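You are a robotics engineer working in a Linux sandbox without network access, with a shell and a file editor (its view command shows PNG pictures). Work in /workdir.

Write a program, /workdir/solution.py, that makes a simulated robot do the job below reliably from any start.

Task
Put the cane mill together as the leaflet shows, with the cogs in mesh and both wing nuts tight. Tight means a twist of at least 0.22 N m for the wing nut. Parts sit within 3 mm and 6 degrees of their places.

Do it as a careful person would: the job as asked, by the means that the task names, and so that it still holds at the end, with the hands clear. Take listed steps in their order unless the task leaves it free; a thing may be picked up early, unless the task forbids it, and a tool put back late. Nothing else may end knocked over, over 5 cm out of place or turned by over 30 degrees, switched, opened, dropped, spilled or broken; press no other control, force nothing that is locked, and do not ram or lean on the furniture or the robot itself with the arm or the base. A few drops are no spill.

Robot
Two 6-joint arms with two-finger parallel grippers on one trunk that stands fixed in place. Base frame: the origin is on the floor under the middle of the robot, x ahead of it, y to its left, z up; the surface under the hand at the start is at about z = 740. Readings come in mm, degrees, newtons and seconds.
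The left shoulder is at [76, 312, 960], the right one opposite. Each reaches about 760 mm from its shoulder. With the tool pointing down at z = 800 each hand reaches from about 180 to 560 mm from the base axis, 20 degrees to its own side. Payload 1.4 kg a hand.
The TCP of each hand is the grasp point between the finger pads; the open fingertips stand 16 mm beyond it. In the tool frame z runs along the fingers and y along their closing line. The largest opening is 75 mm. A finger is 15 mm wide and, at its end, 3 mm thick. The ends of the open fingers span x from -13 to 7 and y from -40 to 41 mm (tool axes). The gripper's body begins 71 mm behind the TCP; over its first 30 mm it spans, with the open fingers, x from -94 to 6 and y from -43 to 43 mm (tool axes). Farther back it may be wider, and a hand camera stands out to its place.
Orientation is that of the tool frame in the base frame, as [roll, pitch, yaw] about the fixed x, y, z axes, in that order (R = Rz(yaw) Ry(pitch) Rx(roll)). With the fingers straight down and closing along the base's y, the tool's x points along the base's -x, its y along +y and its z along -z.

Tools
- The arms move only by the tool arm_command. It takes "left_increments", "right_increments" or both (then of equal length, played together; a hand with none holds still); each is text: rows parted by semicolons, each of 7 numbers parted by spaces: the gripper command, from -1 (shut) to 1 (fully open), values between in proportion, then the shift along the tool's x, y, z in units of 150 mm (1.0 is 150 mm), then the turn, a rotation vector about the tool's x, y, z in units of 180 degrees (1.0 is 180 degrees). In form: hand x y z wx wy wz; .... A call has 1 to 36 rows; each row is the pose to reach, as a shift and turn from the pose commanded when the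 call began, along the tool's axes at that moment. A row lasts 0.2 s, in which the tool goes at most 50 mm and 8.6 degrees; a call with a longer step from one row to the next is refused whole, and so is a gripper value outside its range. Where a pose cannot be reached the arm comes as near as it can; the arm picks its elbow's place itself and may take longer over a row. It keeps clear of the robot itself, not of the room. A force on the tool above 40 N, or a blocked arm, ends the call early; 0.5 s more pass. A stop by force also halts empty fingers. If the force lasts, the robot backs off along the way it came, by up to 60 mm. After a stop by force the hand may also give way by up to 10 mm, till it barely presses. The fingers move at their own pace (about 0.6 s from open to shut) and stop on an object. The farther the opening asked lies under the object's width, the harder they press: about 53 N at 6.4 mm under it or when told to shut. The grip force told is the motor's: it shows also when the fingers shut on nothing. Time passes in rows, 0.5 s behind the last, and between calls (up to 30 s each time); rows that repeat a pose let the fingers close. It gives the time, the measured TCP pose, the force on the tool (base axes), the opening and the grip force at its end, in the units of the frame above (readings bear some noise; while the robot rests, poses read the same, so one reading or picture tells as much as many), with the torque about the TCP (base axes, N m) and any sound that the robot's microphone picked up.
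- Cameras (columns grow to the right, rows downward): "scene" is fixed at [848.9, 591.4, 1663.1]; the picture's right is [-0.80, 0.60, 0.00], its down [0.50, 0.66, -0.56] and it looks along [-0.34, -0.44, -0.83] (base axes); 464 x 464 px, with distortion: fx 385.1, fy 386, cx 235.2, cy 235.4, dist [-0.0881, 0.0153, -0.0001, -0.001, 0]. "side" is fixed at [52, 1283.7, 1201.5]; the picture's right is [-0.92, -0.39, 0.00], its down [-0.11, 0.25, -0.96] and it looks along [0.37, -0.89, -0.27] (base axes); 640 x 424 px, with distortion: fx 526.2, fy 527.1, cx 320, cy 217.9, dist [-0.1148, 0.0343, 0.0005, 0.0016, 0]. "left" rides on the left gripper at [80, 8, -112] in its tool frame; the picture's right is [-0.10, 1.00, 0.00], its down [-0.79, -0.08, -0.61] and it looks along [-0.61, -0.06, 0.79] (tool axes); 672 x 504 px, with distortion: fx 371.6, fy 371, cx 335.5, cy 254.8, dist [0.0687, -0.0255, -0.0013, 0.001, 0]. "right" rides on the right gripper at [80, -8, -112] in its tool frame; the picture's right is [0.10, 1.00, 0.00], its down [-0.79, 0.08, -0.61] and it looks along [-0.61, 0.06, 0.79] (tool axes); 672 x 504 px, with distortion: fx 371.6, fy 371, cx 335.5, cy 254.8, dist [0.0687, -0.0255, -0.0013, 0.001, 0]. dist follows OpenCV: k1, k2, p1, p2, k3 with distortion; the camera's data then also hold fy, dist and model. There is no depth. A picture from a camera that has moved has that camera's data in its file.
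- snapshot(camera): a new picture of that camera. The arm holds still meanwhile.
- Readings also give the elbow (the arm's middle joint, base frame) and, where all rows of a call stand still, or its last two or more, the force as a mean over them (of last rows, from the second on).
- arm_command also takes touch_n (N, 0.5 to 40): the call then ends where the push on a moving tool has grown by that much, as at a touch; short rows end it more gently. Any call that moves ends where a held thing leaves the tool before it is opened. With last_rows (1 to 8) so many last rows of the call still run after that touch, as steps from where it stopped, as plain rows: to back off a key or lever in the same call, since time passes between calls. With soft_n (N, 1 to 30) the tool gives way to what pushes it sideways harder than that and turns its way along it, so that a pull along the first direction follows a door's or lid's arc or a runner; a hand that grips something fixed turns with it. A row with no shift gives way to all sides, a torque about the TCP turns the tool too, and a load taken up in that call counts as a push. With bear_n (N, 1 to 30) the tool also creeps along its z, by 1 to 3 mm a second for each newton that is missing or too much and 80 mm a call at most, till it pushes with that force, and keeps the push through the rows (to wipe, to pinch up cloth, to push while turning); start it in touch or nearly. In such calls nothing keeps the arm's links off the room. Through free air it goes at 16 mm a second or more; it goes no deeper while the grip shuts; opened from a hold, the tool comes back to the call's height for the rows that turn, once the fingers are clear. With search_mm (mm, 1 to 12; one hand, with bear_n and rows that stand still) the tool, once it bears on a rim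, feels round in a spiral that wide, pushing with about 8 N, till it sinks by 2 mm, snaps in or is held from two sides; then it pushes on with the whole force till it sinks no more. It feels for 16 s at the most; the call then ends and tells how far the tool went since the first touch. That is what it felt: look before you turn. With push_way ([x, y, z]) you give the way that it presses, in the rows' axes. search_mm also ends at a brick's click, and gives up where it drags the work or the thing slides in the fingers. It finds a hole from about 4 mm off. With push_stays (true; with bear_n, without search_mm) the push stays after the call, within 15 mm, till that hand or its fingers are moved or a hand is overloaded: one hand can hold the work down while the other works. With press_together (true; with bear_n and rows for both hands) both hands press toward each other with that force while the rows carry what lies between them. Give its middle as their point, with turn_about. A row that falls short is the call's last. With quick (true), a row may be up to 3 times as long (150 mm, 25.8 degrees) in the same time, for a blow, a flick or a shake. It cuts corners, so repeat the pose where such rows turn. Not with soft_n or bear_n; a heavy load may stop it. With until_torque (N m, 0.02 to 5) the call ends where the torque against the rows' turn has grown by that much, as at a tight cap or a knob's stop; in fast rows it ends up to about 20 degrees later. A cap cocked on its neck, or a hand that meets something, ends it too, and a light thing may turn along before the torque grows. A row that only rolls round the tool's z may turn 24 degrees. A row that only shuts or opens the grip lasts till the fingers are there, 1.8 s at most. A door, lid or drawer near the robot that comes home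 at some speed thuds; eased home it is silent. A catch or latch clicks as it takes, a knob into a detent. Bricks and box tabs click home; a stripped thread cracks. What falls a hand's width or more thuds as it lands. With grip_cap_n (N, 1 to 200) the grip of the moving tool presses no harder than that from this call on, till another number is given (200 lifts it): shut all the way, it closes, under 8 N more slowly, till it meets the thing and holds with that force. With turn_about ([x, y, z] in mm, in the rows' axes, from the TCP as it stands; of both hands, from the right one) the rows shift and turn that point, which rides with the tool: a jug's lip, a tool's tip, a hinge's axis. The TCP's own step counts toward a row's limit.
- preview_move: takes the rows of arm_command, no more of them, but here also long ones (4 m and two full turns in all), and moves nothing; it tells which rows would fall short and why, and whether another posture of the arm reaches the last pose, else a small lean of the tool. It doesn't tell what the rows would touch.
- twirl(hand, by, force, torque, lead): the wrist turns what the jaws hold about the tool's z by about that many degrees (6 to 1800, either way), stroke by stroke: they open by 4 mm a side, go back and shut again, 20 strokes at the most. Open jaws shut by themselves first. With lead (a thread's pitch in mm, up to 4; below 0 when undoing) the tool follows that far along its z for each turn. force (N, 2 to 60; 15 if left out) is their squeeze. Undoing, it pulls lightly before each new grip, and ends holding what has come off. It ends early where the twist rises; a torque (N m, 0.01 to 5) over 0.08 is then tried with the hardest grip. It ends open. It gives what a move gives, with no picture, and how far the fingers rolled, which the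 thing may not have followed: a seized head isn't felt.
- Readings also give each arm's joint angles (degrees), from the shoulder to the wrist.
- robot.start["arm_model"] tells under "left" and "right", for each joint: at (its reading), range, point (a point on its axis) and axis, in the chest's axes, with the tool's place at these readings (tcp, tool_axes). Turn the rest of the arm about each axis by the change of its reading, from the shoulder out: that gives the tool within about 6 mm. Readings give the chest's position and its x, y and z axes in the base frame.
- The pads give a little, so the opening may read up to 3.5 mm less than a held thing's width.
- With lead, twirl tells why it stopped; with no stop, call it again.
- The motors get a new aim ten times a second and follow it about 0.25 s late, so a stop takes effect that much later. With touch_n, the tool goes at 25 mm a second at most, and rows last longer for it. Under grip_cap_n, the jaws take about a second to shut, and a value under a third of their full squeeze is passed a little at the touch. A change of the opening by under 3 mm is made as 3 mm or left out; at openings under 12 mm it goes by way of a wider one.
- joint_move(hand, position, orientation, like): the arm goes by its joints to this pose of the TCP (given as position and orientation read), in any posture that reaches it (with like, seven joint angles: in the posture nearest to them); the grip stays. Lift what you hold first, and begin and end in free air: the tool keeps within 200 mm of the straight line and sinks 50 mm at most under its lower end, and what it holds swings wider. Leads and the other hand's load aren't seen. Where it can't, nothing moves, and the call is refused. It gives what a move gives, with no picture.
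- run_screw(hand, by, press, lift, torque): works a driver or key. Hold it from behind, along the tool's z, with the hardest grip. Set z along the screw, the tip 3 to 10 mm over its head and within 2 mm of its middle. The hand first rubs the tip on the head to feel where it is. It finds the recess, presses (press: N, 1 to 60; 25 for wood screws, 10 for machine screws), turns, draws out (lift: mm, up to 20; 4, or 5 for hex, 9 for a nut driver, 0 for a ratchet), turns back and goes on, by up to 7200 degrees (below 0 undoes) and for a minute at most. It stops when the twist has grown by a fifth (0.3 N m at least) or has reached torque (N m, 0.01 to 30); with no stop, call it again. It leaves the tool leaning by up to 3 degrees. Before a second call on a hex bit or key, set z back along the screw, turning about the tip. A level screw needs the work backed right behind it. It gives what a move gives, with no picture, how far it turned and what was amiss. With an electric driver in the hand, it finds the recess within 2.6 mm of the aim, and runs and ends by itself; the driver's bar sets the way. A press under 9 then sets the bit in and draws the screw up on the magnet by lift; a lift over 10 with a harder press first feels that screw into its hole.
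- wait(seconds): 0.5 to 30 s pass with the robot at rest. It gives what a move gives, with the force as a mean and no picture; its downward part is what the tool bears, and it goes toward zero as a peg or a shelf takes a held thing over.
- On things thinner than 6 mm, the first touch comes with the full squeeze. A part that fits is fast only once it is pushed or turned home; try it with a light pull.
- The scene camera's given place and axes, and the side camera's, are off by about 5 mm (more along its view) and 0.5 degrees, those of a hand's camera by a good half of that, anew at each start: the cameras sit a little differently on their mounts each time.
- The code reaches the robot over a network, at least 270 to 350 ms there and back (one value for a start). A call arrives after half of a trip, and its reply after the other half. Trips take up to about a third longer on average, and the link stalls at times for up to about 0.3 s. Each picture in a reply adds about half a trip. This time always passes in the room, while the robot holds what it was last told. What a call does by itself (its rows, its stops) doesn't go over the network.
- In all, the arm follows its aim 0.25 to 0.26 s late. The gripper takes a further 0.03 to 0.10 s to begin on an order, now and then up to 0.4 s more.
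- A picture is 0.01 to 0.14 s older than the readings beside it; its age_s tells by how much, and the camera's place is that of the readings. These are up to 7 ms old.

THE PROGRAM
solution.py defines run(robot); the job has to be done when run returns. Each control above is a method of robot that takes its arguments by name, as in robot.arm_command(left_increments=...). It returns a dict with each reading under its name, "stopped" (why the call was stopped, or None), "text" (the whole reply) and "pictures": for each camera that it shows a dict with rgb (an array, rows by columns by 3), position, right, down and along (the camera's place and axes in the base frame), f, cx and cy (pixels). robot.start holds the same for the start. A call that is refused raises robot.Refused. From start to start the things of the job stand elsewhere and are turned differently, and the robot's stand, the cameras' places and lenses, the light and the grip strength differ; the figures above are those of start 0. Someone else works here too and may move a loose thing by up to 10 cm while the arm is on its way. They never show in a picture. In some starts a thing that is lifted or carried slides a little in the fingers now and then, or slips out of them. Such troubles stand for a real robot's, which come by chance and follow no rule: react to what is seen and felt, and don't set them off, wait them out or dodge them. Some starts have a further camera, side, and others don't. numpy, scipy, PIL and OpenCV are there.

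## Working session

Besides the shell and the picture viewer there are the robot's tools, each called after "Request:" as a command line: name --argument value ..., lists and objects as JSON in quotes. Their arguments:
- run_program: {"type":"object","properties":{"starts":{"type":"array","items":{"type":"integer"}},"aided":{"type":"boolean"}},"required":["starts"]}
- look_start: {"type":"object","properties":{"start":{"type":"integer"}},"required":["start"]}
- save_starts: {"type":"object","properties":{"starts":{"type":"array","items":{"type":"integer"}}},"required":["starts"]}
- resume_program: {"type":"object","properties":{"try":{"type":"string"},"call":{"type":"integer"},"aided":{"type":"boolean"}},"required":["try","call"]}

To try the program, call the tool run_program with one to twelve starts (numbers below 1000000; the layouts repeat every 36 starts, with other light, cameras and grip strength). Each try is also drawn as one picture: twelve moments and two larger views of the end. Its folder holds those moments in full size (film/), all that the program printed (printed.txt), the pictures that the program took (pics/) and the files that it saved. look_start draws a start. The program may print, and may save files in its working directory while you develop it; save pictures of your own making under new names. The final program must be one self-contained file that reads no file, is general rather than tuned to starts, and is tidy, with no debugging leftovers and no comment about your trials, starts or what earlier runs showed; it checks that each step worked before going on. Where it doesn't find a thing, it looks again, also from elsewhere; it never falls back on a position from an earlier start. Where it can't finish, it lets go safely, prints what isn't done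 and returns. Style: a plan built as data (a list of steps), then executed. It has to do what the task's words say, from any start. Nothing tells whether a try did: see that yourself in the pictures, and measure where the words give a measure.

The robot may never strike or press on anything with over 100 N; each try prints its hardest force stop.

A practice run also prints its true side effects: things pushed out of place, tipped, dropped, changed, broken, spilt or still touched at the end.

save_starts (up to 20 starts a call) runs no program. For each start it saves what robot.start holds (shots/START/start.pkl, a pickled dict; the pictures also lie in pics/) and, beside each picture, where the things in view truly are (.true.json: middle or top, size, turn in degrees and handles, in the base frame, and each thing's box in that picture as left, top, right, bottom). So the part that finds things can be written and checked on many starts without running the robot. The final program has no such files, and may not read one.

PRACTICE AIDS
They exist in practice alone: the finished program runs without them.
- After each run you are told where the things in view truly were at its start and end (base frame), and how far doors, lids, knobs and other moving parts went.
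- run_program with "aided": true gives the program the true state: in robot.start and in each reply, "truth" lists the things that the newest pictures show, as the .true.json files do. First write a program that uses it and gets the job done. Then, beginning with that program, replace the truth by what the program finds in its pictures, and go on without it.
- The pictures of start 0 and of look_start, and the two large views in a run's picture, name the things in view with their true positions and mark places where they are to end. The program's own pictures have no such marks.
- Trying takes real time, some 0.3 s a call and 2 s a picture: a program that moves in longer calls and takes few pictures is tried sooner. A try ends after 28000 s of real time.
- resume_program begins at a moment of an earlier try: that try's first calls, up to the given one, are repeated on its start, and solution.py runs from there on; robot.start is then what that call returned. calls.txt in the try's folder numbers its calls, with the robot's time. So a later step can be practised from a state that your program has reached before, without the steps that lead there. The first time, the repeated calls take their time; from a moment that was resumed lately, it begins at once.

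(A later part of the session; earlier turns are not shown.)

Request:
run_program --starts '[40,49,66,69,45,36,56,59]'

```text
start 40: the program ran to its end; ended at 1350 s after 562 calls; force stops 0; side effects: none; picture: runs/024_start40/film.png
truly, at the start (base frame, mm): brass bush middle [409.0, 351.0, 749.0], turned -99.0 degrees; brass bush middle [527.0, 360.0, 749.0], turned -101.0 degrees; brass bush middle [621.0, 356.0, 749.0], turned -74.0 degrees; brass bush middle [402.0, 412.0, 749.0], turned -64.0 degrees; brass bush middle [457.0, 397.0, 749.0], turned -107.0 degrees; brass bush middle [560.0, 429.0, 749.0], turned -62.0 degrees; long drive roller middle [549.0, 258.0, 819.0], turned -75.0 degrees; side roller middle [464.0, 235.0, 803.0], turned -75.0 degrees; side roller middle [634.0, 280.0, 803.0], turned -75.0 degrees; mill post middle [474.0, 482.0, 781.0], turned -95.0 degrees; mill post middle [570.0, 497.0, 781.0], turned -116.0 degrees; green top beam middle [531.0, -147.0, 749.0], turned 3.0 degrees; cane guide middle [702.0, -256.0, 771.0], turned -67.0 degrees; juice strainer middle [578.0, -287.0, 752.0], turned -64.0 degrees; red crank middle [550.0, -217.0, 761.0], turned 1.0 degrees; crank grip middle [428.0, -364.0, 763.0], turned -104.0 degrees
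truly, at the end (base frame, mm): brass bush middle [520.0, 92.0, 773.0], turned -129.0 degrees; brass bush middle [520.0, -11.0, 773.0], turned -115.0 degrees; brass bush middle [621.0, 356.0, 749.0], turned -74.0 degrees; brass bush middle [520.0, 41.0, 773.0], turned -112.0 degrees; brass bush middle [457.0, 397.0, 749.0], turned -107.0 degrees; brass bush middle [560.0, 429.0, 749.0], turned -62.0 degrees; long drive roller middle [520.0, 41.0, 841.0], turned -64.0 degrees; side roller middle [519.0, -11.0, 824.0], turned -77.0 degrees; side roller middle [520.0, 93.0, 824.0], turned -99.0 degrees; mill post middle [520.0, -73.0, 815.0], turned -154.0 degrees; mill post middle [519.0, 153.0, 815.0], turned -180.0 degrees; green top beam middle [379.0, 11.0, 762.0], turned 95.0 degrees; cane guide middle [476.0, 14.0, 805.0], turned -90.0 degrees; juice strainer middle [466.0, 87.0, 776.0], turned -21.0 degrees; red crank middle [550.0, -217.0, 761.0], turned 1.0 degrees; crank grip middle [428.0, -364.0, 763.0], turned -104.0 degrees

start 49: the program ran to its end; ended at 125 s after 46 calls; force stops 0; side effects: none; picture: runs/024_start49/film.png
truly, at the start (base frame, mm): brass bush middle [376.0, 385.0, 749.0], turned -125.0 degrees; brass bush middle [565.0, 346.0, 749.0], turned -100.0 degrees; brass bush middle [658.0, 354.0, 749.0], turned -71.0 degrees; brass bush middle [470.0, 431.0, 749.0], turned -102.0 degrees; brass bush middle [504.0, 346.0, 749.0], turned -99.0 degrees; long drive roller middle [515.0, 240.0, 819.0], turned -112.0 degrees; side roller middle [434.0, 273.0, 803.0], turned -112.0 degrees; side roller middle [597.0, 207.0, 803.0], turned -112.0 degrees; mill post middle [401.0, 459.0, 781.0], turned -99.0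 degrees; mill post middle [562.0, 465.0, 781.0], turned -93.0 degrees; green top beam middle [533.0, -151.0, 749.0], turned -5.0 degrees; cane guide middle [648.0, -287.0, 771.0], turned -109.0 degrees; juice strainer middle [509.0, -333.0, 752.0], turned -79.0 degrees; red crank middle [469.0, -262.0, 761.0], turned 6.0 degrees; crank grip middle [662.0, -395.0, 763.0], turned -69.0 degrees; wing nut middle [585.0, -249.0, 750.0], turned -81.0 degrees
truly, at the end (base frame, mm): brass bush middle [376.0, 385.0, 749.0], turned -125.0 degrees; brass bush middle [565.0, 346.0, 749.0], turned -100.0 degrees; brass bush middle [658.0, 354.0, 749.0], turned -71.0 degrees; brass bush middle [435.0, 347.0, 749.0], turned -55.0 degrees; brass bush middle [470.0, 431.0, 749.0], turned -102.0 degrees; brass bush middle [504.0, 346.0, 749.0], turned -99.0 degrees; long drive roller middle [515.0, 240.0, 819.0], turned -112.0 degrees; side roller middle [434.0, 273.0, 803.0], turned -112.0 degrees; side roller middle [597.0, 207.0, 803.0], turned -112.0 degrees; mill post middle [401.0, 459.0, 781.0], turned -99.0 degrees; mill post middle [562.0, 465.0, 781.0], turned -93.0 degrees; green top beam middle [533.0, -151.0, 749.0], turned -5.0 degrees; cane guide middle [648.0, -287.0, 771.0], turned -109.0 degrees; juice strainer middle [521.0, -373.0, 752.0], turned 162.0 degrees; red crank middle [469.0, -261.0, 761.0], turned 7.0 degrees; crank grip middle [662.0, -395.0, 763.0], turned -69.0 degrees

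start 66: the program ran to its end; ended at 216 s after 81 calls; force stops 0; side effects: none; picture: runs/024_start66/film.png
truly, at the start (base frame, mm): brass bush middle [497.0, 352.0, 749.0], turned -57.0 degrees; brass bush middle [578.0, 307.0, 749.0], turned -99.0 degrees; brass bush middle [552.0, 374.0, 749.0], turned -78.0 degrees; brass bush middle [410.0, 443.0, 749.0], turned -125.0 degrees; brass bush middle [625.0, 331.0, 749.0], turned -92.0 degrees; brass bush middle [673.0, 424.0, 749.0], turned -52.0 degrees; long drive roller middle [488.0, 235.0, 819.0], turned -90.0 degrees; side roller middle [400.0, 235.0, 803.0], turned -90.0 degrees; side roller middle [576.0, 235.0, 803.0], turned -90.0 degrees; mill post middle [524.0, 496.0, 781.0], turned -115.0 degrees; mill post middle [576.0, 426.0, 781.0], turned -90.0 degrees; green top beam middle [557.0, -154.0, 749.0], turned -7.0 degrees; cane guide middle [718.0, -244.0, 771.0], turned -80.0 degrees; juice strainer middle [498.0, -367.0, 752.0], turned -62.0 degrees; red crank middle [565.0, -266.0, 761.0], turned 1.0 degrees; crank grip middle [683.0, -368.0, 763.0], turned -57.0 degrees
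truly, at the end (base frame, mm): brass bush middle [497.0, 352.0, 749.0], turned -57.0 degrees; brass bush middle [578.0, 307.0, 749.0], turned -99.0 degrees; brass bush middle [552.0, 374.0, 749.0], turned -78.0 degrees; brass bush middle [520.0, 92.0, 773.0], turned -166.0 degrees; brass bush middle [625.0, 331.0, 749.0], turned -92.0 degrees; brass bush middle [673.0, 424.0, 749.0], turned -52.0 degrees; long drive roller middle [488.0, 235.0, 819.0], turned -90.0 degrees; side roller middle [400.0, 235.0, 803.0], turned -90.0 degrees; side roller middle [576.0, 235.0, 803.0], turned -90.0 degrees; mill post middle [524.0, 496.0, 781.0], turned -115.0 degrees; mill post middle [576.0, 426.0, 781.0], turned -90.0 degrees; green top beam middle [557.0, -154.0, 749.0], turned -7.0 degrees; cane guide middle [718.0, -244.0, 771.0], turned -80.0 degrees; juice strainer middle [466.0, 87.0, 776.0], turned -11.0 degrees; red crank middle [565.0, -266.0, 761.0], turned 1.0 degrees; crank grip middle [683.0, -368.0, 763.0], turned -57.0 degrees

start 69: the program ran to its end; ended at 1237 s after 542 calls; force stops 0; side effects: none; picture: runs/024_start69/film.png
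truly, at the start (base frame, mm): brass bush middle [381.0, 360.0, 749.0], turned -115.0 degrees; brass bush middle [478.0, 365.0, 749.0], turned -66.0 degrees; brass bush middle [629.0, 372.0, 749.0], turned -102.0 degrees; brass bush middle [351.0, 434.0, 749.0], turned -58.0 degrees; brass bush middle [436.0, 442.0, 749.0], turned -121.0 degrees; brass bush middle [679.0, 414.0, 749.0], turned -90.0 degrees; long drive roller middle [485.0, 250.0, 819.0], turned -106.0 degrees; side roller middle [400.0, 274.0, 803.0], turned -106.0 degrees; side roller middle [570.0, 226.0, 803.0], turned -106.0 degrees; mill post middle [516.0, 527.0, 781.0], turned -119.0 degrees; mill post middle [509.0, 435.0, 781.0], turned -80.0 degrees; green top beam middle [513.0, -162.0, 749.0], turned -3.0 degrees; cane guide middle [618.0, -322.0, 771.0], turned -116.0 degrees; juice strainer middle [533.0, -335.0, 752.0], turned -121.0 degrees; red crank middle [558.0, -237.0, 761.0], turned -15.0 degrees; crank grip middle [474.0, -313.0, 763.0], turned -95.0 degrees
truly, at the end (base frame, mm): brass bush middle [519.0, 92.0, 773.0], turned -148.0 degrees; brass bush middle [478.0, 365.0, 749.0], turned -66.0 degrees; brass bush middle [629.0, 372.0, 749.0], turned -102.0 degrees; brass bush middle [520.0, -12.0, 773.0], turned -101.0 degrees; brass bush middle [520.0, 40.0, 773.0], turned -171.0 degrees; brass bush middle [679.0, 414.0, 749.0], turned -90.0 degrees; long drive roller middle [519.0, 40.0, 840.0], turned -119.0 degrees; side roller middle [519.0, 92.0, 824.0], turned -134.0 degrees; side roller middle [520.0, -12.0, 824.0], turned -134.0 degrees; mill post middle [519.0, 152.0, 815.0], turned -180.0 degrees; mill post middle [520.0, -72.0, 815.0], turned -90.0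 degrees; green top beam middle [519.0, 39.0, 865.0], turned 90.0 degrees; cane guide middle [476.0, 14.0, 805.0], turned -91.0 degrees; juice strainer middle [466.0, 85.0, 776.0], turned -71.0 degrees; red crank middle [557.0, -238.0, 761.0], turned -14.0 degrees; crank grip middle [474.0, -313.0, 763.0], turned -95.0 degrees

start 45: the program ran to its end; ended at 1828 s after 743 calls; force stops 0; side effects: yd mill king is still touched; yd mill post1 is still touched; picture: runs/024_start45/film.png
truly, at the start (base frame, mm): brass bush middle [371.0, 321.0, 749.0], turned -69.0 degrees; brass bush middle [641.0, 245.0, 749.0], turned -86.0 degrees; brass bush middle [638.0, 337.0, 749.0], turned -99.0 degrees; brass bush middle [446.0, 381.0, 749.0], turned -114.0 degrees; brass bush middle [570.0, 366.0, 749.0], turned -128.0 degrees; brass bush middle [740.0, 399.0, 749.0], turned -123.0 degrees; long drive roller middle [480.0, 246.0, 819.0], turned -86.0 degrees; side roller middle [392.0, 240.0, 803.0], turned -86.0 degrees; side roller middle [567.0, 253.0, 803.0], turned -86.0 degrees; mill post middle [376.0, 509.0, 781.0], turned -78.0 degrees; mill post middle [592.0, 463.0, 781.0], turned -84.0 degrees; green top beam middle [461.0, -179.0, 749.0], turned -1.0 degrees; cane guide middle [663.0, -344.0, 771.0], turned -105.0 degrees; juice strainer middle [594.0, -328.0, 752.0], turned -82.0 degrees; red crank middle [473.0, -250.0, 761.0], turned 8.0 degrees; crank grip middle [513.0, -360.0, 763.0], turned -57.0 degrees
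truly, at the end (base frame, mm): brass bush middle [520.0, -12.0, 773.0], turned -97.0 degrees; brass bush middle [641.0, 245.0, 749.0], turned -86.0 degrees; brass bush middle [638.0, 337.0, 749.0], turned -99.0 degrees; brass bush middle [520.0, 90.0, 782.0], turned -155.0 degrees; brass bush middle [519.0, 41.0, 776.0], turned -153.0 degrees; brass bush middle [740.0, 399.0, 749.0], turned -123.0 degrees; long drive roller middle [499.0, 42.0, 842.0], turned -69.0 degrees; side roller middle [452.0, 163.0, 801.0], turned -153.0 degrees; side roller middle [520.0, -12.0, 824.0], turned -98.0 degrees; mill post middle [521.0, 152.0, 815.0], turned -111.0 degrees; mill post middle [521.0, -71.0, 815.0], turned -93.0 degrees; green top beam middle [398.0, -5.0, 762.0], turned 99.0 degrees; cane guide middle [420.0, 41.0, 768.0], turned -83.0 degrees; juice strainer middle [466.0, 87.0, 776.0], turned -16.0 degrees; red crank middle [473.0, -250.0, 761.0], turned 8.0 degrees; crank grip middle [513.0, -360.0, 763.0], turned -57.0 degrees

start 36: the program ran to its end; ended at 1514 s after 667 calls; force stops 0; side effects: none; picture: runs/024_start36/film.png
truly, at the start (base frame, mm): brass bush middle [424.0, 310.0, 749.0], turned -95.0 degrees; brass bush middle [503.0, 356.0, 749.0], turned -66.0 degrees; brass bush middle [593.0, 312.0, 749.0], turned -102.0 degrees; brass bush middle [428.0, 407.0, 749.0], turned -54.0 degrees; brass bush middle [561.0, 418.0, 749.0], turned -53.0 degrees; brass bush middle [724.0, 419.0, 749.0], turned -62.0 degrees; long drive roller middle [486.0, 237.0, 819.0], turned -94.0 degrees; side roller middle [398.0, 244.0, 803.0], turned -94.0 degrees; side roller middle [574.0, 230.0, 803.0], turned -94.0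 degrees; mill post middle [412.0, 520.0, 781.0], turned -62.0 degrees; mill post middle [661.0, 380.0, 781.0], turned -91.0 degrees; green top beam middle [410.0, -150.0, 749.0], turned -3.0 degrees; cane guide middle [688.0, -344.0, 771.0], turned -65.0 degrees; juice strainer middle [591.0, -345.0, 752.0], turned -106.0 degrees; red crank middle [611.0, -252.0, 761.0], turned 12.0 degrees; crank grip middle [464.0, -395.0, 763.0], turned -118.0 degrees
truly, at the end (base frame, mm): brass bush middle [424.0, 310.0, 749.0], turned -95.0 degrees; brass bush middle [519.0, 40.0, 773.0], turned -106.0 degrees; brass bush middle [593.0, 312.0, 749.0], turned -102.0 degrees; brass bush middle [519.0, 93.0, 773.0], turned -86.0 degrees; brass bush middle [519.0, -12.0, 773.0], turned -85.0 degrees; brass bush middle [724.0, 419.0, 749.0], turned -62.0 degrees; long drive roller middle [519.0, 40.0, 840.0], turned -89.0 degrees; side roller middle [519.0, 92.0, 824.0], turned -106.0 degrees; side roller middle [519.0, -11.0, 824.0], turned -105.0 degrees; mill post middle [521.0, -72.0, 815.0], turned -89.0 degrees; mill post middle [520.0, 152.0, 815.0], turned -89.0 degrees; green top beam middle [520.0, 40.0, 865.0], turned 90.0 degrees; cane guide middle [476.0, 14.0, 805.0], turned -90.0 degrees; juice strainer middle [466.0, 86.0, 776.0], turned -62.0 degrees; red crank middle [611.0, -252.0, 761.0], turned 12.0 degrees; crank grip middle [464.0, -395.0, 763.0], turned -118.0 degrees

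start 56: the program ran to its end; ended at 940 s after 393 calls; force stops 0; side effects: none; picture: runs/024_start56/film.png
truly, at the start (base frame, mm): brass bush middle [505.0, 365.0, 749.0], turned -102.0 degrees; brass bush middle [571.0, 352.0, 749.0], turned -96.0 degrees; brass bush middle [672.0, 261.0, 749.0], turned -104.0 degrees; brass bush middle [378.0, 455.0, 749.0], turned -73.0 degrees; brass bush middle [441.0, 455.0, 749.0], turned -59.0 degrees; brass bush middle [729.0, 377.0, 749.0], turned -101.0 degrees; long drive roller middle [495.0, 281.0, 819.0], turned -94.0 degrees; side roller middle [407.0, 287.0, 803.0], turned -94.0 degrees; side roller middle [583.0, 276.0, 803.0], turned -94.0 degrees; mill post middle [630.0, 365.0, 781.0], turned -101.0 degrees; mill post middle [705.0, 483.0, 781.0], turned -86.0 degrees; green top beam middle [561.0, -152.0, 749.0], turned 12.0 degrees; cane guide middle [708.0, -353.0, 771.0], turned -59.0 degrees; juice strainer middle [500.0, -375.0, 752.0], turned -58.0 degrees; red crank middle [591.0, -259.0, 761.0], turned 9.0 degrees; crank grip middle [490.0, -453.0, 763.0], turned -120.0 degrees
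truly, at the end (base frame, mm): brass bush middle [520.0, -12.0, 773.0], turned -121.0 degrees; brass bush middle [571.0, 352.0, 749.0], turned -96.0 degrees; brass bush middle [672.0, 261.0, 749.0], turned -104.0 degrees; brass bush middle [520.0, 92.0, 773.0], turned -109.0 degrees; brass bush middle [521.0, 40.0, 773.0], turned -119.0 degrees; brass bush middle [729.0, 377.0, 749.0], turned -101.0 degrees; long drive roller middle [521.0, 41.0, 840.0], turned -115.0 degrees; side roller middle [520.0, -11.0, 824.0], turned -143.0 degrees; side roller middle [520.0, 92.0, 824.0], turned -112.0 degrees; mill post middle [521.0, -71.0, 815.0], turned -91.0 degrees; mill post middle [520.0, 152.0, 815.0], turned -89.0 degrees; green top beam middle [380.0, 21.0, 749.0], turned 82.0 degrees; cane guide middle [476.0, 14.0, 805.0], turned -90.0 degrees; juice strainer middle [465.0, 87.0, 776.0], turned -2.0 degrees; red crank middle [591.0, -259.0, 761.0], turned 9.0 degrees; crank grip middle [490.0, -453.0, 763.0], turned -120.0 degrees

start 59: the program ran to its end; ended at 749 s after 325 calls; force stops 0; side effects: yd mill beam is still touched; picture: runs/024_start59/film.png
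truly, at the start (base frame, mm): brass bush middle [408.0, 387.0, 749.0], turned -86.0 degrees; brass bush middle [490.0, 366.0, 749.0], turned -80.0 degrees; brass bush middle [692.0, 309.0, 749.0], turned -60.0 degrees; brass bush middle [398.0, 336.0, 749.0], turned -110.0 degrees; brass bush middle [424.0, 452.0, 749.0], turned -64.0 degrees; brass bush middle [689.0, 440.0, 749.0], turned -72.0 degrees; long drive roller middle [485.0, 240.0, 819.0], turned -72.0 degrees; side roller middle [401.0, 213.0, 803.0], turned -72.0 degrees; side roller middle [569.0, 268.0, 803.0], turned -72.0 degrees; mill post middle [497.0, 463.0, 781.0], turned -81.0 degrees; mill post middle [576.0, 485.0, 781.0], turned -65.0 degrees; green top beam middle [437.0, -145.0, 749.0], turned -7.0 degrees; cane guide middle [638.0, -237.0, 771.0], turned -74.0 degrees; juice strainer middle [573.0, -279.0, 752.0], turned -98.0 degrees; red crank middle [450.0, -248.0, 761.0], turned 3.0 degrees; crank grip middle [571.0, -412.0, 763.0], turned -119.0 degrees
truly, at the end (base frame, mm): brass bush middle [520.0, 92.0, 773.0], turned -118.0 degrees; brass bush middle [519.0, -12.0, 773.0], turned -111.0 degrees; brass bush middle [692.0, 309.0, 749.0], turned -60.0 degrees; brass bush middle [398.0, 336.0, 749.0], turned -110.0 degrees; brass bush middle [519.0, 40.0, 773.0], turned -115.0 degrees; brass bush middle [689.0, 440.0, 749.0], turned -72.0 degrees; long drive roller middle [519.0, 41.0, 840.0], turned -92.0 degrees; side roller middle [519.0, 93.0, 824.0], turned -73.0 degrees; side roller middle [520.0, -11.0, 824.0], turned -101.0 degrees; mill post middle [520.0, -72.0, 815.0], turned -90.0 degrees; mill post middle [519.0, 152.0, 815.0], turned -90.0 degrees; green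 top beam middle [424.0, -153.0, 780.0], turned -7.0 degrees; cane guide middle [476.0, 14.0, 805.0], turned -90.0 degrees; juice strainer middle [465.0, 85.0, 776.0], turned -61.0 degrees; red crank middle [450.0, -248.0, 761.0], turned 3.0 degrees; crank grip middle [571.0, -412.0, 763.0], turned -119.0 degrees
```

```bash
cd /workdir/runs; for s in 49 66; do echo == $s; cut -c1-200 024_start$s/notes.txt | tail -32; done; echo == 69; cut -c1-230 024_start69/notes.txt | sed -n '/^right roller/,$p'
```

```text
== 49
survey 36 [519.   44.7 774. ] 21 []
strainer
    36 78 plan True right 4.6 [ 3.2  2.7 -9.1] 0.0 0.0 18.0
    45 121 took 41.8 [-0.2  0.1 -2.1] [0.3 0.  1.2]
TROUBLE the strainer has slipped out of the fingers 46
TROUBLE the strainer has slipped out of the fingers 46
real 198 cpu 35 MB 361
== 66
survey 34 [515.4  41.9 774. ] 21 []
strainer
    34 77 plan True right 4.4 [ 3.2  2.7 -9.1] 0.0 0.0 18.0
    44 120 took 42.2 [ 0.3  0.5 -1.8] [ 0.6 -0.1  1. ]
    48 135 staged [ 1.1  1.5 31.3] [ 0.3 -0.4  0.4] F [-2.9 -3.2 -0.3]
    51 138 looked [ 2.5 -1.2 15.2] [-0.1 -0.6 -0. ] F [-1.3 -1.7  1.3]
    53 146 aimed 0.5 0.0 [-1.2  1.7 16.6] [0.2 0.3 0.2] F [0.4 0.7 0.6]
    54 148 sunk [ 0.7 -0.5  7.9] [-0.4 -0.3  0.2] F [-0.7 -1.5  0.4]
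    55 150 pressed [ 1.7 -1.   2.9] [-0.6 -0.7  0.1] F [-1.1 -1.2  5.6]
    56 152 home [0.5 0.5 0.7] [ 0.1  0.3 -0.2] F [2.4 1.8 0.4]
    60 155 left [-0.3  0.6 -1.  -0.3  0.3 -0. ] 0.8 0.2 0.1 0.2
left lower bush
    60 155 plan True left 4.0 [ 2.4 -0.9 -9.7] 0.0 0.0 17.0
    70 183 took 26.6 [ 0.2  0.7 -1.7] [-0.1 -0.1  0.9]
    76 206 staged [ -1.  -19.8  43.5] [ 0.1 -0.3  0.2] F [-4.1  2.1 -0.5]
    80 212 looked [ 1.7 -2.9 21.5] [-1.   0.4 -0.2] F [-3.1  1.2 -0.4]
TROUBLE the bush has slipped out of the fingers 81
TROUBLE the bush has slipped out of the fingers 81
real 332 cpu 46 MB 362
== 69
right roller
    214 501 plan True left 5.3 [ 5.2 -3.7 -7.7] 0.0 0.0 104.0
    225 525 took 11.2 [ 0.7  0.1 -4.7] [-0.4  0.1  0. ]
    229 538 staged [-5.5 -0.7 30.7] [-1.8  0.5 -0.2] F [ 1.3  0.4 -2.3]
    232 541 looked [-2.8 -2.7 16.7] [-0.1  0.7 -0.2] F [ 3.2 -2.3 -2.6] [-0.4  0.   1.   0.5 -0.3  0. ]
    235 551 aimed 2.8 0.0 [-2.4  1.  17.3] [ 0.5  0.4 -0. ] F [ 0.9 -0.6 -1.7]
    236 552 sunk [-2.8  0.4 14.8] [ 0.3  0.7 -0.1] F [-0.8  0.3 -2.3]
    237 554 pressed [-6.8 -4.4 -1. ] [-1.   1.6 -0.1] F [0.8 0.1 2.6]
    241 558 left [ 2.1  0.4  0.5 -0.2 -0.1  1.7] 0.6 0.4 0.3 0.3
drive roller
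    241 558 plan True left 4.6 [ 3.6 -2.1 -9.1] 0.0 0.0 106.0
    253 583 took 11.5 [-0.8  0.3 -4.1] [-0.3  0.2 -0.9]
    256 589 staged [-17.2   0.4  48.4] [-0.5 -0.2  0.2] F [-2.7  1.  -3.6]
    260 596 looked [-2.9  1.5 23.7] [ 0.  -0.2  0.2] F [ 0.4  0.6 -1.6] [-0.1  0.2  1.  -0.1  0.2  0. ]
    263 605 aimed 1.2 0.0 [ 0.3  1.6 23.8] [-0.1 -1.1  0. ] F [ 0.7 -0.2 -2.7]
    264 608 sunk [-1.4 -1.  14.6] [-1.1 -0.6  0.1] F [-2.6  1.7 -2.5]
    265 609 pressed [-2.1 -1.3 -0.1] [-1.7  0.   0. ] F [-0.2  0.   0.1]
    269 614 left [ 1.1  0.9  0.6 -0.2 -0.1  2.4] 0.5 0.3 0.3 0.2
left roller
    269 614 plan True left 4.8 [ 3.8 -1.8 -9.1] 0.0 0.0 104.0
    279 636 took 11.2 [ 0.1 -0.1 -3.6] [ 0.4 -0.1  0.7]
    282 641 staged [  0.8 -54.7  56.9] [ 0.1 -0.2  0.6] F [-1.3  0.7 -2. ]
    286 648 looked [ 0.7 -0.2 24.7] [-0.1  0.1  0.2] F [-3.3  1.6 -2.9] [-0.3  0.2  1.2  0.2 -0.   0. ]
    289 658 aimed 0.8 0.0 [ 0.6  2.7 25.2] [ 0.4 -0.1  0.3] F [-0.4  0.  -2.7]
    290 660 sunk [-1.  -0.4 12.1] [-0.9  0.5  0.2] F [-1.5  0.9 -2.1]
    291 662 pressed [-2.1 -1.2  1. ] [-1.6  0.9  0.3] F [0.6 0.9 1.3]
    295 666 left [-1.3  0.3  1.1  0.4  0.6  0. ] 0.6 0.4 0.3 0.2
guide
    295 666 plan True right 10.2 [ 6.4 -0.  -7.7] 0.0 0.0 48.0
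    305 688 took 65.5 [-0.2  0.  -2.4] [ 0.   1.9 -3.4]
    311 712 staged [-11.5 -14.9  42.1] [0.7 0.1 0.4] F [-0.9 -2.7  0.7]
    315 718 looked [ 0.1 -4.1 17.4] [-0.5 -0.5  0.3] F [-0.4 -0.4 -2.1]
    317 724 aimed 0.6 0.0 [-1.5  2.5 20. ] [ 0.9 -0.1 -0.2] F [-0.1 -0.3  0.8]
    318 727 sunk [ 1.5 -0.2  8.2] [ 0.1 -0.9 -0.3] F [-1.8 -2.   1.5]
    319 728 pressed [ 0.8 -1.   6.1] [-0.1 -1.  -0.1] F [-0.6 -1.   6.7]
    323 732 looked [-2.3 -1.3 20.5] [ 0.6  0.2 -0.3] F [0.2 0.1 0.4]
    324 736 aimed 0.4 0.0 [-2.3  2.8 22.8] [ 1.6  0.  -0. ] F [ 0.7  0.4 -0.6]
    325 739 sunk [0.5 0.5 9.7] [ 0.6 -0.9 -0. ] F [-0.3 -1.4  0.8]
    326 741 pressed [-0.1  0.3  0.9] [ 0.5 -1.2  0.2] F [ 1.9 -0.2  2.8]
    330 745 left [ 1.   0.5 -0.4  0.4 -0.8  0.7] 0.7 0.4 0.4 0.4
beam
    330 745 plan True right 16.3 [ 0.   7.1 -7.1] 40.0 0.0 11.0
    342 772 took 44.0 [ 0.1  0.3 -7.1] [-0.3  0.   0.4]
    348 787 staged [ 7.4 -2.8 58.7] [-1.7 -3.1 -0.5] F [-5.9 -0.2 -5.7]
    352 793 looked [ 4.8 -2.  35.4] [-1.  -1.5 -0.3] F [ 3.1  1.9 -3.1]
    355 803 aimed 1.5 0.0 [ 1.4 -0.2 33. ] [ 0.  -0.9  0.5] F [-0.2 -0.2 -2.4]
    356 804 sunk [ 1.3 -0.4 30.8] [-0.2 -0.8  0.5] F [-2.7 -2.  -2.6]
    357 806 pressed [ 1.6 -1.1 27.3] [-0.5 -1.1  0.6] F [-3.4 -2.1  3. ]
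    358 808 home [-0.6 -0.7 28.3] [0.4 1.9 0.1] F [-2.6 -3.4 10.9]
    362 812 looked [ 2.2  1.2 36.2] [-0.8 -1.2 -0.5] F [ 4.8 -0.3 -2.2]
    365 821 aimed 1.3 0.0 [ 0.9  1.  34. ] [-0.4 -1.   0.2] F [-1.8 -0.3 -4.4]
    366 823 sunk [ 0.8  0.4 21.1] [-1.4 -1.4  0.3] F [ 0.   0.1 -3.8]
    367 825 pressed [ 1.3 -0.1 13.7] [-1.8 -1.9  0.2] F [-0.1  0.6 -0.3]
    368 826 home [ 1.2  0.9 11.8] [ 0.9  0.  -0.1] F [ 2.1 -0.2  5.9]
    369 828 home [-0.3 -1.1  9. ] [ 0.6 -0.   0.2] F [-3.1 -2.5 10.6]
    373 832 looked [ 1.  -3.  33.3] [-1.  -0.6  0.4] F [ 5.3  0.9 -2.9]
    376 842 aimed 0.5 0.0 [ 0.4 -0.8 28.6] [-0.2 -1.1  0.5] F [ 1.1  0.  -4. ]
    377 843 sunk [ 0.2 -0.8 28.6] [-0.  -1.2  0.5] F [ 2.8  1.9 -3.7]
    378 845 pressed [ 1.8 -0.4 24.6] [ 0.2 -2.2  0.4] F [ 2.8  2.1 -1.3]
    379 847 home [-0.4 -0.3 10.3] [-0.3  1.1  0.3] F [-0.4 -1.6  8.5]
    380 849 home [-0.8 -1.3  8.8] [-0.   1.   0.4] F [-3.4 -2.4 11.1]
    384 853 looked [ 0.4 -2.5 36.7] [-0.1 -2.   0.2] F [ 3.1  1.4 -2.3]
    387 863 aimed 0.5 0.0 [ 0.1 -0.8 29.4] [ 0.3 -2.8 -0.3] F [-1.8  0.4 -4.5]
    388 864 sunk [-0.5 -2.5 24.4] [-0.2 -3.1 -0.2] F [ 0.7  0.4 -1.2]
    389 866 pressed [ 0.3 -2.6 20.9] [-0.2 -3.8 -0.1] F [-0.1  1.2  4.1]
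    390 868 home [-3.6 -2.9 22.6] [-0.7  2.4 -0.1] F [-2.4 -2.8 10.7]
    391 870 home [-3.7 -3.1 20.9] [-0.6  2.1 -0.1] F [-1.  -2.6 14.4]
    395 874 looked [ 0.3 -1.  22. ] [-1.3 -5.2  0.2] F [ 5.8  4.2 -4.3]
    398 884 aimed 1.7 0.0 [-1.  -0.9 19.6] [-0.5 -5.3  1. ] F [ 0.9  1.1 -2.6]
    399 886 sunk [-1.6 -0.9 21.2] [-0.3 -5.3  1. ] F [ 2.2  2.2 -5.9]
    400 887 pressed [-0.2 -1.1 17.7] [-0.4 -5.6  0.9] F [ 1.7  2.2 -1.9]
    401 889 home [ 0.2 -0.7 -0.4] [0.7 0.1 0.6] F [2.5 0.  0. ]
    405 893 left [-0.8 -0.3  0.   0.1  0.3  0.1] 0.5 0.2 0.2 0.1
right wing nut
    405 893 plan True right 10.5 [ 1.5  4.  -9.1] 0.0 0.0 10.0
    416 916 took 15.7 [ 0.7 -0.7 -1. ] [ 0.3 -0.  -1.2]
    419 922 staged [ 1.4  2.3 30.4] [ 0.6 -0.1 -0.4] F [-5.  -2.1 -1.6]
    422 926 looked [ 0.3  0.2 13.1] [-0.4 -0.5 -0.6] F [-0.5  0.   1.7]
    424 933 aimed 0.5 0.0 [ 0.1  0.8 13.7] [-0.4 -0.2 -0.7] F [ 1.7  0.4 -0.9]
    425 935 sunk [ 0.8 -0.4  2.4] [-1.5 -0.8 -0.7] F [-3.  -1.8 -0.5]
    426 937 pressed [ 1.9 -0.3 -2.6] [-2.  -1.2 -0.7] F [-5.  -1.4  3.5]
    427 941 twisted [ 0.8 -3.6 -2.5] [-1.5  1.2 -0. ] F [-3.7 -0.9  3.3]
    431 945 left [ 0.1 -0.2 -1.8 -0.2  0.4 -0.3] 0.6 0.2 0.2 0.2
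right wing nut tight
    436 961 stroke 0 0.6 0.3 [ 0.  -0.2  6.9] 70.1 -23.5 43.4 [0.7 1.  1.2] [-3.  6.  7.] [ 0.5  0.4 12.7] None
    439 969 stroke 1 0.6 -1.1 [ 0.1 -0.3  6.6] 67.1 -23.2 15.4 [1.1 1.6 1.3] [ 2. 11. 10.] [-3.   1.2 12.5] None
    443 978 stroke 2 0.6 20.3 [ 0.1 -0.3  6.3] 85.5 -23.1 43.4 [0.6 0.4 1.5] [-20.  14.   6.] [ 1.  -0.4 16. ] None
    446 986 stroke 3 0.6 -0.3 [ 0.1 -0.4  5.9] 67.1 -23.6 15.4 [1.2 1.1 1.1] [-2. 16. 12.] [-1.3  0.4 13. ] None
    450 996 stroke 4 0.6 21.5 [ 0.  -0.3  5.6] 87.1 -23.5 43.4 [1.1 0.3 1.1] [-13.   6.   5.] [ 0.8 -0.6 15. ] None
    453 1004 stroke 5 0.6 -1.4 [ 0.1 -0.3  5.2] 67.0 -23.4 15.4 [0.9 1.1 1.2] [-5. 16.  8.] [-0.9  0.3 11. ] None
    457 1015 stroke 6 0.6 22.4 [ 0.1 -0.3  5. ] 87.7 -23.4 43.4 [1.1 0.5 1.3] [-24.  12.   6.] [ 1.1 -0.7 14.4] None
    460 1022 stroke 7 0.5 -0.5 [ 0.1 -0.4  4.7] 66.5 -23.4 15.4 [1.3 1.2 1.2] [-5. 12.  9.] [-1.4  0.9 10.8] None
    464 1033 stroke 8 0.5 21.1 [ 0.1 -0.3  4.4] 86.9 -23.2 43.4 [0.8 0.4 1.4] [-15.  12.   3.] [ 1.3 -0.6 14.4] None
    467 1041 stroke 9 0.5 -0.7 [ 0.1 -0.2  4. ] 67.1 -23.4 15.4 [0.9 1.1 1.1] [-4. 14.  7.] [-1.   0.6 11.2] None
    471 1051 stroke 10 0.5 22.4 [ 0.1 -0.3  3.7] -1.6 -24.1 15.1 [0.4 0.7 0.6] [ 1. -2.  4.] [ 0.7 -0.2 12.9] None
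    475 1062 stroke 11 0.5 22.1 [ 0.1 -0.2  3.7] 87.5 -23.2 43.4 [0.7 0.6 1.5] [-19.   9.   9.] [ 1.1 -0.3 12.6] None
    478 1070 stroke 12 0.5 -1.2 [ 0.1 -0.2  3.4] 67.0 -23.1 15.4 [1.6 1.4 1.5] [-1. 12.  7.] [-2.5  0.6  9.1] None
    482 1080 stroke 13 0.6 20.6 [ 0.2 -0.2  3.1] 86.3 -23.2 43.4 [1.3 0.8 1.5] [-23.  16.   5.] [-0.1 -0.1  9.6] None
    485 1087 stroke 14 0.5 -0.8 [ 0.2 -0.3  2.7] 66.9 -23.1 15.4 [0.4 1.7 1.3] [3. 9. 8.] [-3.5  1.7  8. ] None
    489 1097 stroke 15 0.6 19.6 [ 0.2 -0.4  2.5] 85.4 -23.2 43.4 [0.4 0.5 1.4] [-16.   9.   8.] [ 0.8 -0.5 12.6] None
    492 1105 stroke 16 0.5 -1.3 [ 0.1 -0.3  2.2] 67.1 -23.5 15.4 [0.6 1.2 1.1] [-3. 12.  6.] [-1.1  0.5  8.7] None
    496 1115 stroke 17 0.5 22.3 [ 0.1 -0.3  2. ] 87.2 -23.3 43.4 [1.2 0.5 1.4] [-24.  13.   7.] [ 1.2 -0.5 10.5] None
    499 1123 stroke 18 0.5 -0.5 [ 0.1 -0.3  1.6] 66.9 -23.3 15.4 [0.6 1.2 1.3] [-2. 11. 10.] [-1.2  0.3  9.2] None
    503 1133 stroke 19 0.5 21.4 [ 0.2 -0.2  1.4] 87.7 -23.4 43.4 [0.9 0.5 1.3] [-23.  11.   7.] [ 1.1 -0.6 11.4] None
    506 1144 stroke 20 0.5 -0.7 [ 0.3 -0.3  1. ] 66.9 -23.6 15.4 [0.3 1.7 0.8] [ 3.  7. 10.] [-4.3  1.5  7.4] None
    510 1158 stroke 21 0.5 19.9 [ 0.1 -0.3  0.9] 85.2 -23.4 43.4 [0.6 0.6 1.3] [-17.  13.   4.] [ 1.2 -0.5 11.6] None
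    513 1169 stroke 22 0.4 -1.3 [ 0.1 -0.2  0.6] 66.6 -23.9 15.4 [1.  1.3 0.6] [ 4. 14.  8.] [-2.5  1.3  7.5] None
    517 1183 stroke 23 0.5 21.7 [ 0.2 -0.3  0.3] 86.7 -23.1 43.4 [0.7 0.6 1.6] [-10.  12.  13.] [ 0.9 -0.1 11.4] None
      stopped stopped in row 16 (right hand): the torque grew by the amount asked; the commanded pose is []
    520 1191 stroke 24 0.5 -1.3 [ 0.2 -0.2 -0. ] 66.9 26.7 15.4 [ 0.2  0.  -0.1] [ 9.  8. -3.] [-2.2 -0.6  8. ] stopped in row 16 (right hand): the torque grew by the amount asked; the commanded pose is now the m
    521 1193 twist 0.2 26.6 15.4 [0.2 0.5 1. ] [3. 4. 8.]
    522 1195 twist 0.4 26.5 15.4 [0.2 0.7 1.7] [ 9.  0. 13.]
    523 1197 twist 0.5 26.2 15.4 [0.3 1.  2.3] [-1.  7. 17.]
    525 1198 after 0.4 21.7 [0.1 0.  0.5]
left wing nut
    526 1201 plan False right 8.0 [  0.   0. -10.] 0.0 0.0 10.0
TROUBLE the fingers missed the wing nut 537
    537 1228 plan False right 7.8 [  0.   0. -10.] 0.0 0.0 10.0
TROUBLE the wing nut is not where it was 540
    540 1233 plan False right 7.9 [  0.   0. -10.] 0.0 0.0 10.0
TROUBLE the wing nut is not where it was 542
TROUBLE the wing nut is not where it was 542
real 1821 cpu 122 MB 349
```

```bash
cd /workdir/runs; for s in 40 45 36 56 59; do echo == $s; grep -E "^[a-z]|TROUBLE|Error| left |rests|plan False" 024_start$s/notes.txt | awk '/^[a-z]/{printf "\n%s:",$0;next}{sub(/^ +/,"");printf " | %s",$0}' | sed 's/  */ /g' | cut -c1-330; echo; done
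```

```text
== 40

survey 36 [508.3 46.1 774. ] 21 []:
strainer: | 60 151 left [-0.7 -0.4 -0.9 -0.4 0.4 -0. ] 0.8 0.2 0.2 0.2
left lower bush: | 60 151 plan True left 3.6 [ 1.6 -0.6 -9.8] 0.0 0.0 17.0 | 119 306 left [ 0. -0.5 0.7 0.4 0. 0. ] 0.6 0.2 0.3 0.2
middle lower bush: | 119 306 plan True left 4.3 [ 2.3 -1.3 -9.7] 0.0 0.0 17.0 | 144 369 left [-0.3 -0.1 1. 0. -0.6 0. ] 0.6 0.2 0.4 0.2
right lower bush: | 144 369 plan True left 5.6 [ 4. -1.4 -9.1] 0.0 0.0 17.0 | 172 439 left [ 0.1 0.1 0.5 0.5 -0.2 0. ] 0.5 0.2 0.4 0.2
right post: | 172 439 plan True left 11.3 [ 7.7 0.1 -6.4] 0.0 0.0 56.0 | 209 522 left [ 0.9 0.8 -1. -0. 0.4 1. ] 0.7 0.5 0.5 0.1
left post: | 209 522 plan True left 7.1 [ 4.2 0.1 -9.1] 0.0 0.0 56.0 | 236 580 left [-0.7 0.8 0.7 -0.2 0. 0.8] 0.7 0.5 0.5 0.3
right roller: | 236 580 plan True left 5.0 [ 3.5 -2.4 -9.1] 0.0 0.0 104.0 | 264 642 left [0.3 1.2 0.7 0.1 0.3 0.8] 0.6 0.4 0.3 0.3
drive roller: | 264 642 plan True left 5.8 [ 3.7 -2.1 -9.1] 0.0 0.0 106.0 | 290 697 left [ 0.7 1.2 0.9 0.3 -0.4 0.4] 0.5 0.3 0.3 0.2
left roller: | 290 697 plan True left 6.4 [ 5.9 -2.6 -7.7] 0.0 0.0 104.0 | 328 772 left [-0.3 0.1 2.1 0.2 -0.7 -0. ] 0.6 0.5 0.3 0.3
guide: | 357 843 left [ 2.3 -0.9 -0.1 0.6 -1.3 1. ] 0.8 0.4 0.4 0.4
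beam: | 387 913 left [-0.3 -0.2 0.6 -0.4 0.2 -0.1] 0.3 0.2 0.2 0.1
right wing nut: | 436 1033 left [ 0.5 -0.4 -0.6 0.2 0.6 -0.2] 0.3 0.2 0.2 0.2
right wing nut tight: | stopped stopped in row 9 (right hand): the held thing left the tool; the commanded pose is now the [] | 447 1064 stroke 1 0.3 29.5 [-0.6 0.4 7.3] 7.5 -22.9 15.4 [ 0.4 0.1 -0.2] [11. -6. 0.] [-1.3 0. 12.8] stopped in row 9 (right hand): the held thing left the tool; the commanded pose is now the measured |
real 1975 cpu 124 MB 367:

== 45

survey 34 [527.7 40. 774. ] 21 []:
strainer: | 61 151 left [ 0.6 0.4 -1. -0.2 0.5 -0. ] 0.8 0.2 0.1 0.1
left lower bush: | 61 151 plan True left 4.2 [ 2.4 -0.9 -9.7] 0.0 0.0 17.0 | 89 218 left [-0.4 0.3 1. 0.3 0.3 0. ] 0.6 0.4 0.4 0.2
middle lower bush: | 89 218 plan True left 5.0 [ 3.7 -2.1 -9.1] 0.0 0.0 17.0 | 147 373 left [-0.4 -0.5 1.1 -0.3 -0.5 -0. ] 0.6 0.2 0.4 0.2
right lower bush: | 147 373 plan True left 7.0 [ 4. -1.5 -9.1] 0.0 0.0 17.0 | 174 441 left [ 0.1 0.4 0.9 0.5 -0.3 -0. ] 0.6 0.2 0.4 0.2
right post: | 174 441 plan True left 10.5 [ 7.7 -0. -6.4] 0.0 0.0 56.0 | 204 510 left [ 1.1 0.1 -0.9 -0. 0.5 0. ] 0.6 0.4 0.4 0.2
left post: | 204 510 plan True left 5.6 [ 4.2 -0. -9.1] 0.0 0.0 56.0 | 229 562 left [ 1.5 0.2 -1. 0.1 -0. -0.2] 0.6 0.5 0.4 0.1
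right roller: | 229 562 plan True left 5.5 [ 5.8 -2.7 -7.7] 0.0 0.0 104.0 | 253 610 left [-0.1 -0.4 0.4 -0.5 0.5 0. ] 0.6 0.4 0.3 0.3
drive roller: | 253 610 plan True left 5.3 [ 4.7 -1.7 -8.7] 0.0 0.0 106.0 | 279 662 left [ 0.4 0.7 0.5 -0.3 0.2 1.9] 0.7 0.4 0.4 0.3
left roller: | 279 662 plan True left 4.7 [ 3.1 -1.5 -9.4] 0.0 0.0 104.0 | 310 734 left [ 0.9 -0.4 0.7 -0.4 -0.3 0.6] 0.6 0.4 0.3 0.2
guide: | 356 848 left [-0.9 1.7 -0.1 1.4 -2. 3.7] 0.4 0.2 0.2 0.2
beam: | 384 912 left [ 0. -0.2 -0.1 0.1 1. 0.2] 0.3 0.2 0.2 0.1
right wing nut: | 428 1011 left [ 1.8 -1.6 -2.4 0. 0.3 -1. ] 0.6 0.2 0.2 0.2
right wing nut tight: | stopped stopped in row 10 (right hand): the held thing left the tool; the commanded pose is now th [] | 441 1046 stroke 2 0.3 0.0 [ 0.2 -0.1 4.9] 66.8 17.8 15.5 [-0.1 0.2 0. ] [ 7. -1. 0.] [-1.6 -2.4 12. ] stopped in row 10 (right hand): the held thing left the tool; the commanded pose is now the measured
left wing nut: | 545 1314 plan False right 6.5 [ 0. 0. -10.] 0.0 0.0 10.0 | 562 1353 rests 0.6 [-10.3 -9.1 0.8 0. -0. -7.3] | 562 1353 plan True left 7.6 [ 3.1 1.4 -9.4] 0.0 0.0 10.0 | 622 1506 left [ 0.9 -0.8 -0.8 0.1 -0.2 -0.6] 0.3 0.2 0.2 0.2
left wing nut tight:
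real 2770 cpu 142 MB 351:

== 36

survey 34 [530.3 28. 774. ] 21 []:
strainer: | 58 141 left [-0.3 -0.3 -1.1 -0.3 0.3 -0. ] 0.8 0.2 0.2 0.2
left lower bush: | 58 141 plan True left 4.5 [ 3.2 -1.3 -9.4] 0.0 0.0 17.0 | 87 209 left [-0.4 0.3 1. 0.6 0.1 -0. ] 0.6 0.2 0.4 0.2
middle lower bush: | 87 209 plan True left 5.0 [ 3.6 -2.2 -9.1] 0.0 0.0 17.0 | 114 273 left [-0.2 0.4 0.8 0.6 -0.7 -0. ] 0.5 0.2 0.4 0.2
right lower bush: | 114 273 plan True left 6.2 [ 4.6 -1.9 -8.7] 0.0 0.0 17.0 | 141 338 left [-0.4 0.3 1. 0.5 -0.1 0. ] 0.6 0.2 0.4 0.2
right post: | 141 338 plan True left 10.6 [ 7.7 -0.3 -6.4] 0.0 0.0 56.0 | 181 423 left [ 1.1 0.2 -1. -0.1 0.6 1.7] 0.7 0.5 0.4 0.2
left post: | 181 423 plan True left 7.4 [ 7.1 -0.3 -7.1] 0.0 0.0 56.0 | 206 472 left [-0. 0.3 -0.3 -0. -0.4 0.1] 0.6 0.5 0.5 0.1
right roller: | 206 472 plan True left 5.9 [ 5.7 -2.9 -7.7] 0.0 0.0 104.0 | 233 526 left [ 1.1 1.3 0.8 0.2 -0.5 1.3] 0.5 0.3 0.3 0.3
drive roller: | 233 526 plan True left 5.9 [ 4.2 -2.7 -8.7] 0.0 0.0 106.0 | 260 580 left [ 1.6 1. 0.6 0.1 -0.4 0.5] 0.5 0.3 0.3 0.3
left roller: | 260 580 plan True left 5.2 [ 4. -1.2 -9.1] 0.0 0.0 104.0 | 286 629 left [ 0.3 -0.4 1.2 -0.3 -0.5 -0.6] 0.6 0.4 0.4 0.3
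guide: | 315 699 left [ 1.4 -0.4 -0.2 0.4 -0.8 2. ] 0.8 0.5 0.4 0.4
beam: | 363 805 left [-0.1 0.1 0. 0.1 0.2 0. ] 0.5 0.2 0.2 0.1
right wing nut: | 391 865 left [ 0.1 -0.1 -1.7 -0.3 0.1 -0.6] 0.6 0.2 0.2 0.2
right wing nut tight: | stopped stopped in row 9 (right hand): the held thing left the tool; the commanded pose is now the [] | 447 1002 stroke 14 0.6 4.2 [ 0.6 -0.4 2.8] 65.6 25.1 15.2 [0.1 0. 0.1] [-6. -1. 1.] [ 0.7 1. 10. ] stopped in row 9 (right hand): the held thing left the tool; the commanded pose is now the measured 
left wing nut: | 495 1130 plan False right 6.7 [ 0. 0. -10.] 0.0 0.0 10.0 | 512 1170 rests 0.5 [ 2.6 -0.2 0.5 -0. 0. 0.7] | 512 1170 plan True left 8.2 [ 3.9 1.6 -9.1] 0.0 0.0 10.0 | 542 1235 left [ 0.2 0.2 -1.6 0.4 0.2 0.5] 0.7 0.2 0.1 0.2
left wing nut tight: | stopped stopped in row 8 (left hand): the held thing left the tool; the commanded pose is now the [] | 554 1266 stroke 2 0.6 0.6 [-0. 0.2 7.1] 21.4 -5.7 15.5 [ 0. -0.1 -0. ] [-1. 0. 1.] [-0.9 1.5 9.3] stopped in row 8 (left hand): the held thing left the tool; the commanded pose is now the measured o | sto
real 2329 cpu 133 MB 358:

== 56

survey 34 [518.8 56.2 774. ] 21 []:
strainer: | 60 154 left [-0.3 -0.8 -1. -0.2 0.1 -0. ] 0.7 0.1 0.1 0.1
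left lower bush: | 60 154 plan True left 3.8 [ 1.7 -0.5 -9.8] 0.0 0.0 17.0 | 89 226 left [ 0.1 -0.1 0.3 0.2 0.3 0. ] 0.6 0.3 0.4 0.2
middle lower bush: | 89 226 plan True left 4.4 [ 3. -1.6 -9.4] 0.0 0.0 17.0 | 124 313 left [-0.3 0.1 0.9 0.2 -0.7 0. ] 0.6 0.2 0.4 0.2
right lower bush: | 124 313 plan True left 6.5 [ 4. -1.3 -9.1] 0.0 0.0 17.0 | 151 383 left [-0.2 0.3 0.8 0.4 -0.6 -0. ] 0.5 0.3 0.4 0.1
right post: | 151 383 plan True left 10.3 [ 7.7 0.3 -6.4] 0.0 0.0 56.0 | 181 454 left [ 1.3 0.3 -0.9 -0. 1. 0.8] 0.7 0.5 0.5 0.3
left post: | 181 454 plan True left 8.8 [ 7.7 0.3 -6.4] 0.0 0.0 56.0 | 215 527 left [ 0.1 0.1 0.7 -0.3 0.1 1. ] 0.6 0.4 0.5 0.2
right roller: | 215 527 plan True left 5.2 [ 3.6 -2.3 -9.1] 0.0 0.0 104.0 | 239 576 left [-0.2 -0.3 0.9 -0.5 0.4 0.1] 0.7 0.4 0.4 0.3
drive roller: | 239 576 plan True left 4.4 [ 3.7 -2. -9.1] 0.0 0.0 106.0 | 265 632 left [ 0.7 0.3 0.9 -0.3 0.1 0. ] 0.6 0.4 0.3 0.3
left roller: | 265 632 plan True left 4.9 [ 3.3 -0.8 -9.4] 0.0 0.0 104.0 | 300 707 left [-0.9 -0.6 0.7 -0.3 0.3 -0.1] 0.6 0.4 0.3 0.2
guide: | 347 833 left [ 0.2 -0.2 -0.1 0.6 0.4 1.8] 0.6 0.4 0.4 0.4
beam: | 377 905 left [ 0.4 -0.1 0.6 0.3 0.9 0.5] 0.3 0.2 0.2 0.1
right wing nut: | TROUBLE the fingers missed the wing nut 388 | TROUBLE the wing nut is not where it was 391 | TROUBLE the wing nut is not where it was 393 | TROUBLE the wing nut is not where it was 393
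real 1459 cpu 116 MB 368:

== 59

survey 34 [517.9 34.1 774. ] 21 []:
strainer: | 62 153 left [-0.7 -0.6 -1. -0.4 0.4 -0. ] 0.8 0.1 0.2 0.2
left lower bush: | 62 153 plan True left 4.3 [ 2.4 -0.9 -9.7] 0.0 0.0 17.0 | 90 221 left [-0.4 0.4 0.9 0.5 0.3 -0. ] 0.6 0.3 0.4 0.2
middle lower bush: | 90 221 plan True left 4.5 [ 2.9 -1.7 -9.4] 0.0 0.0 17.0 | 117 289 left [-0.4 0.2 0.9 0.4 -0.2 0. ] 0.6 0.2 0.4 0.2
right lower bush: | 117 289 plan True left 5.8 [ 4. -1.5 -9.1] 0.0 0.0 17.0 | 145 356 left [-0.5 0.1 1.1 -0.4 -0.2 0. ] 0.6 0.2 0.4 0.2
right post: | 145 356 plan True left 10.5 [ 7.7 -0.1 -6.4] 0.0 0.0 56.0 | 174 425 left [ 0.1 0.4 0.6 0.1 -0.6 -0.3] 0.7 0.5 0.5 0.3
left post: | 174 425 plan True left 5.4 [ 5. -0.1 -8.7] 0.0 0.0 56.0 | 207 493 left [-0. 0.6 0.1 0.2 -0.4 -1.3] 0.6 0.5 0.5 0.2
right roller: | 207 493 plan True left 5.5 [ 5.8 -2.8 -7.7] 0.0 0.0 104.0 | 233 549 left [-0.1 -0. 1.4 -0.2 -0. 1. ] 0.6 0.4 0.3 0.3
drive roller: | 233 549 plan True left 4.5 [ 3.6 -2.2 -9.1] 0.0 0.0 106.0 | 259 603 left [-0. -0. 0.9 -0.9 0.3 -0. ] 0.5 0.4 0.2 0.2
left roller: | 259 603 plan True left 4.6 [ 3.8 -1.8 -9.1] 0.0 0.0 104.0 | 284 653 left [-0.4 0.2 2. 0.2 -0.3 0.1] 0.6 0.5 0.3 0.3
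guide: | 313 719 left [ 1.1 -0. 0.1 0. -1.3 0.2] 0.8 0.4 0.4 0.4
beam: | TROUBLE there is no clear way for the right arm 325 | TROUBLE there is no clear way for the right arm 325
real 1120 cpu 98 MB 355:
```

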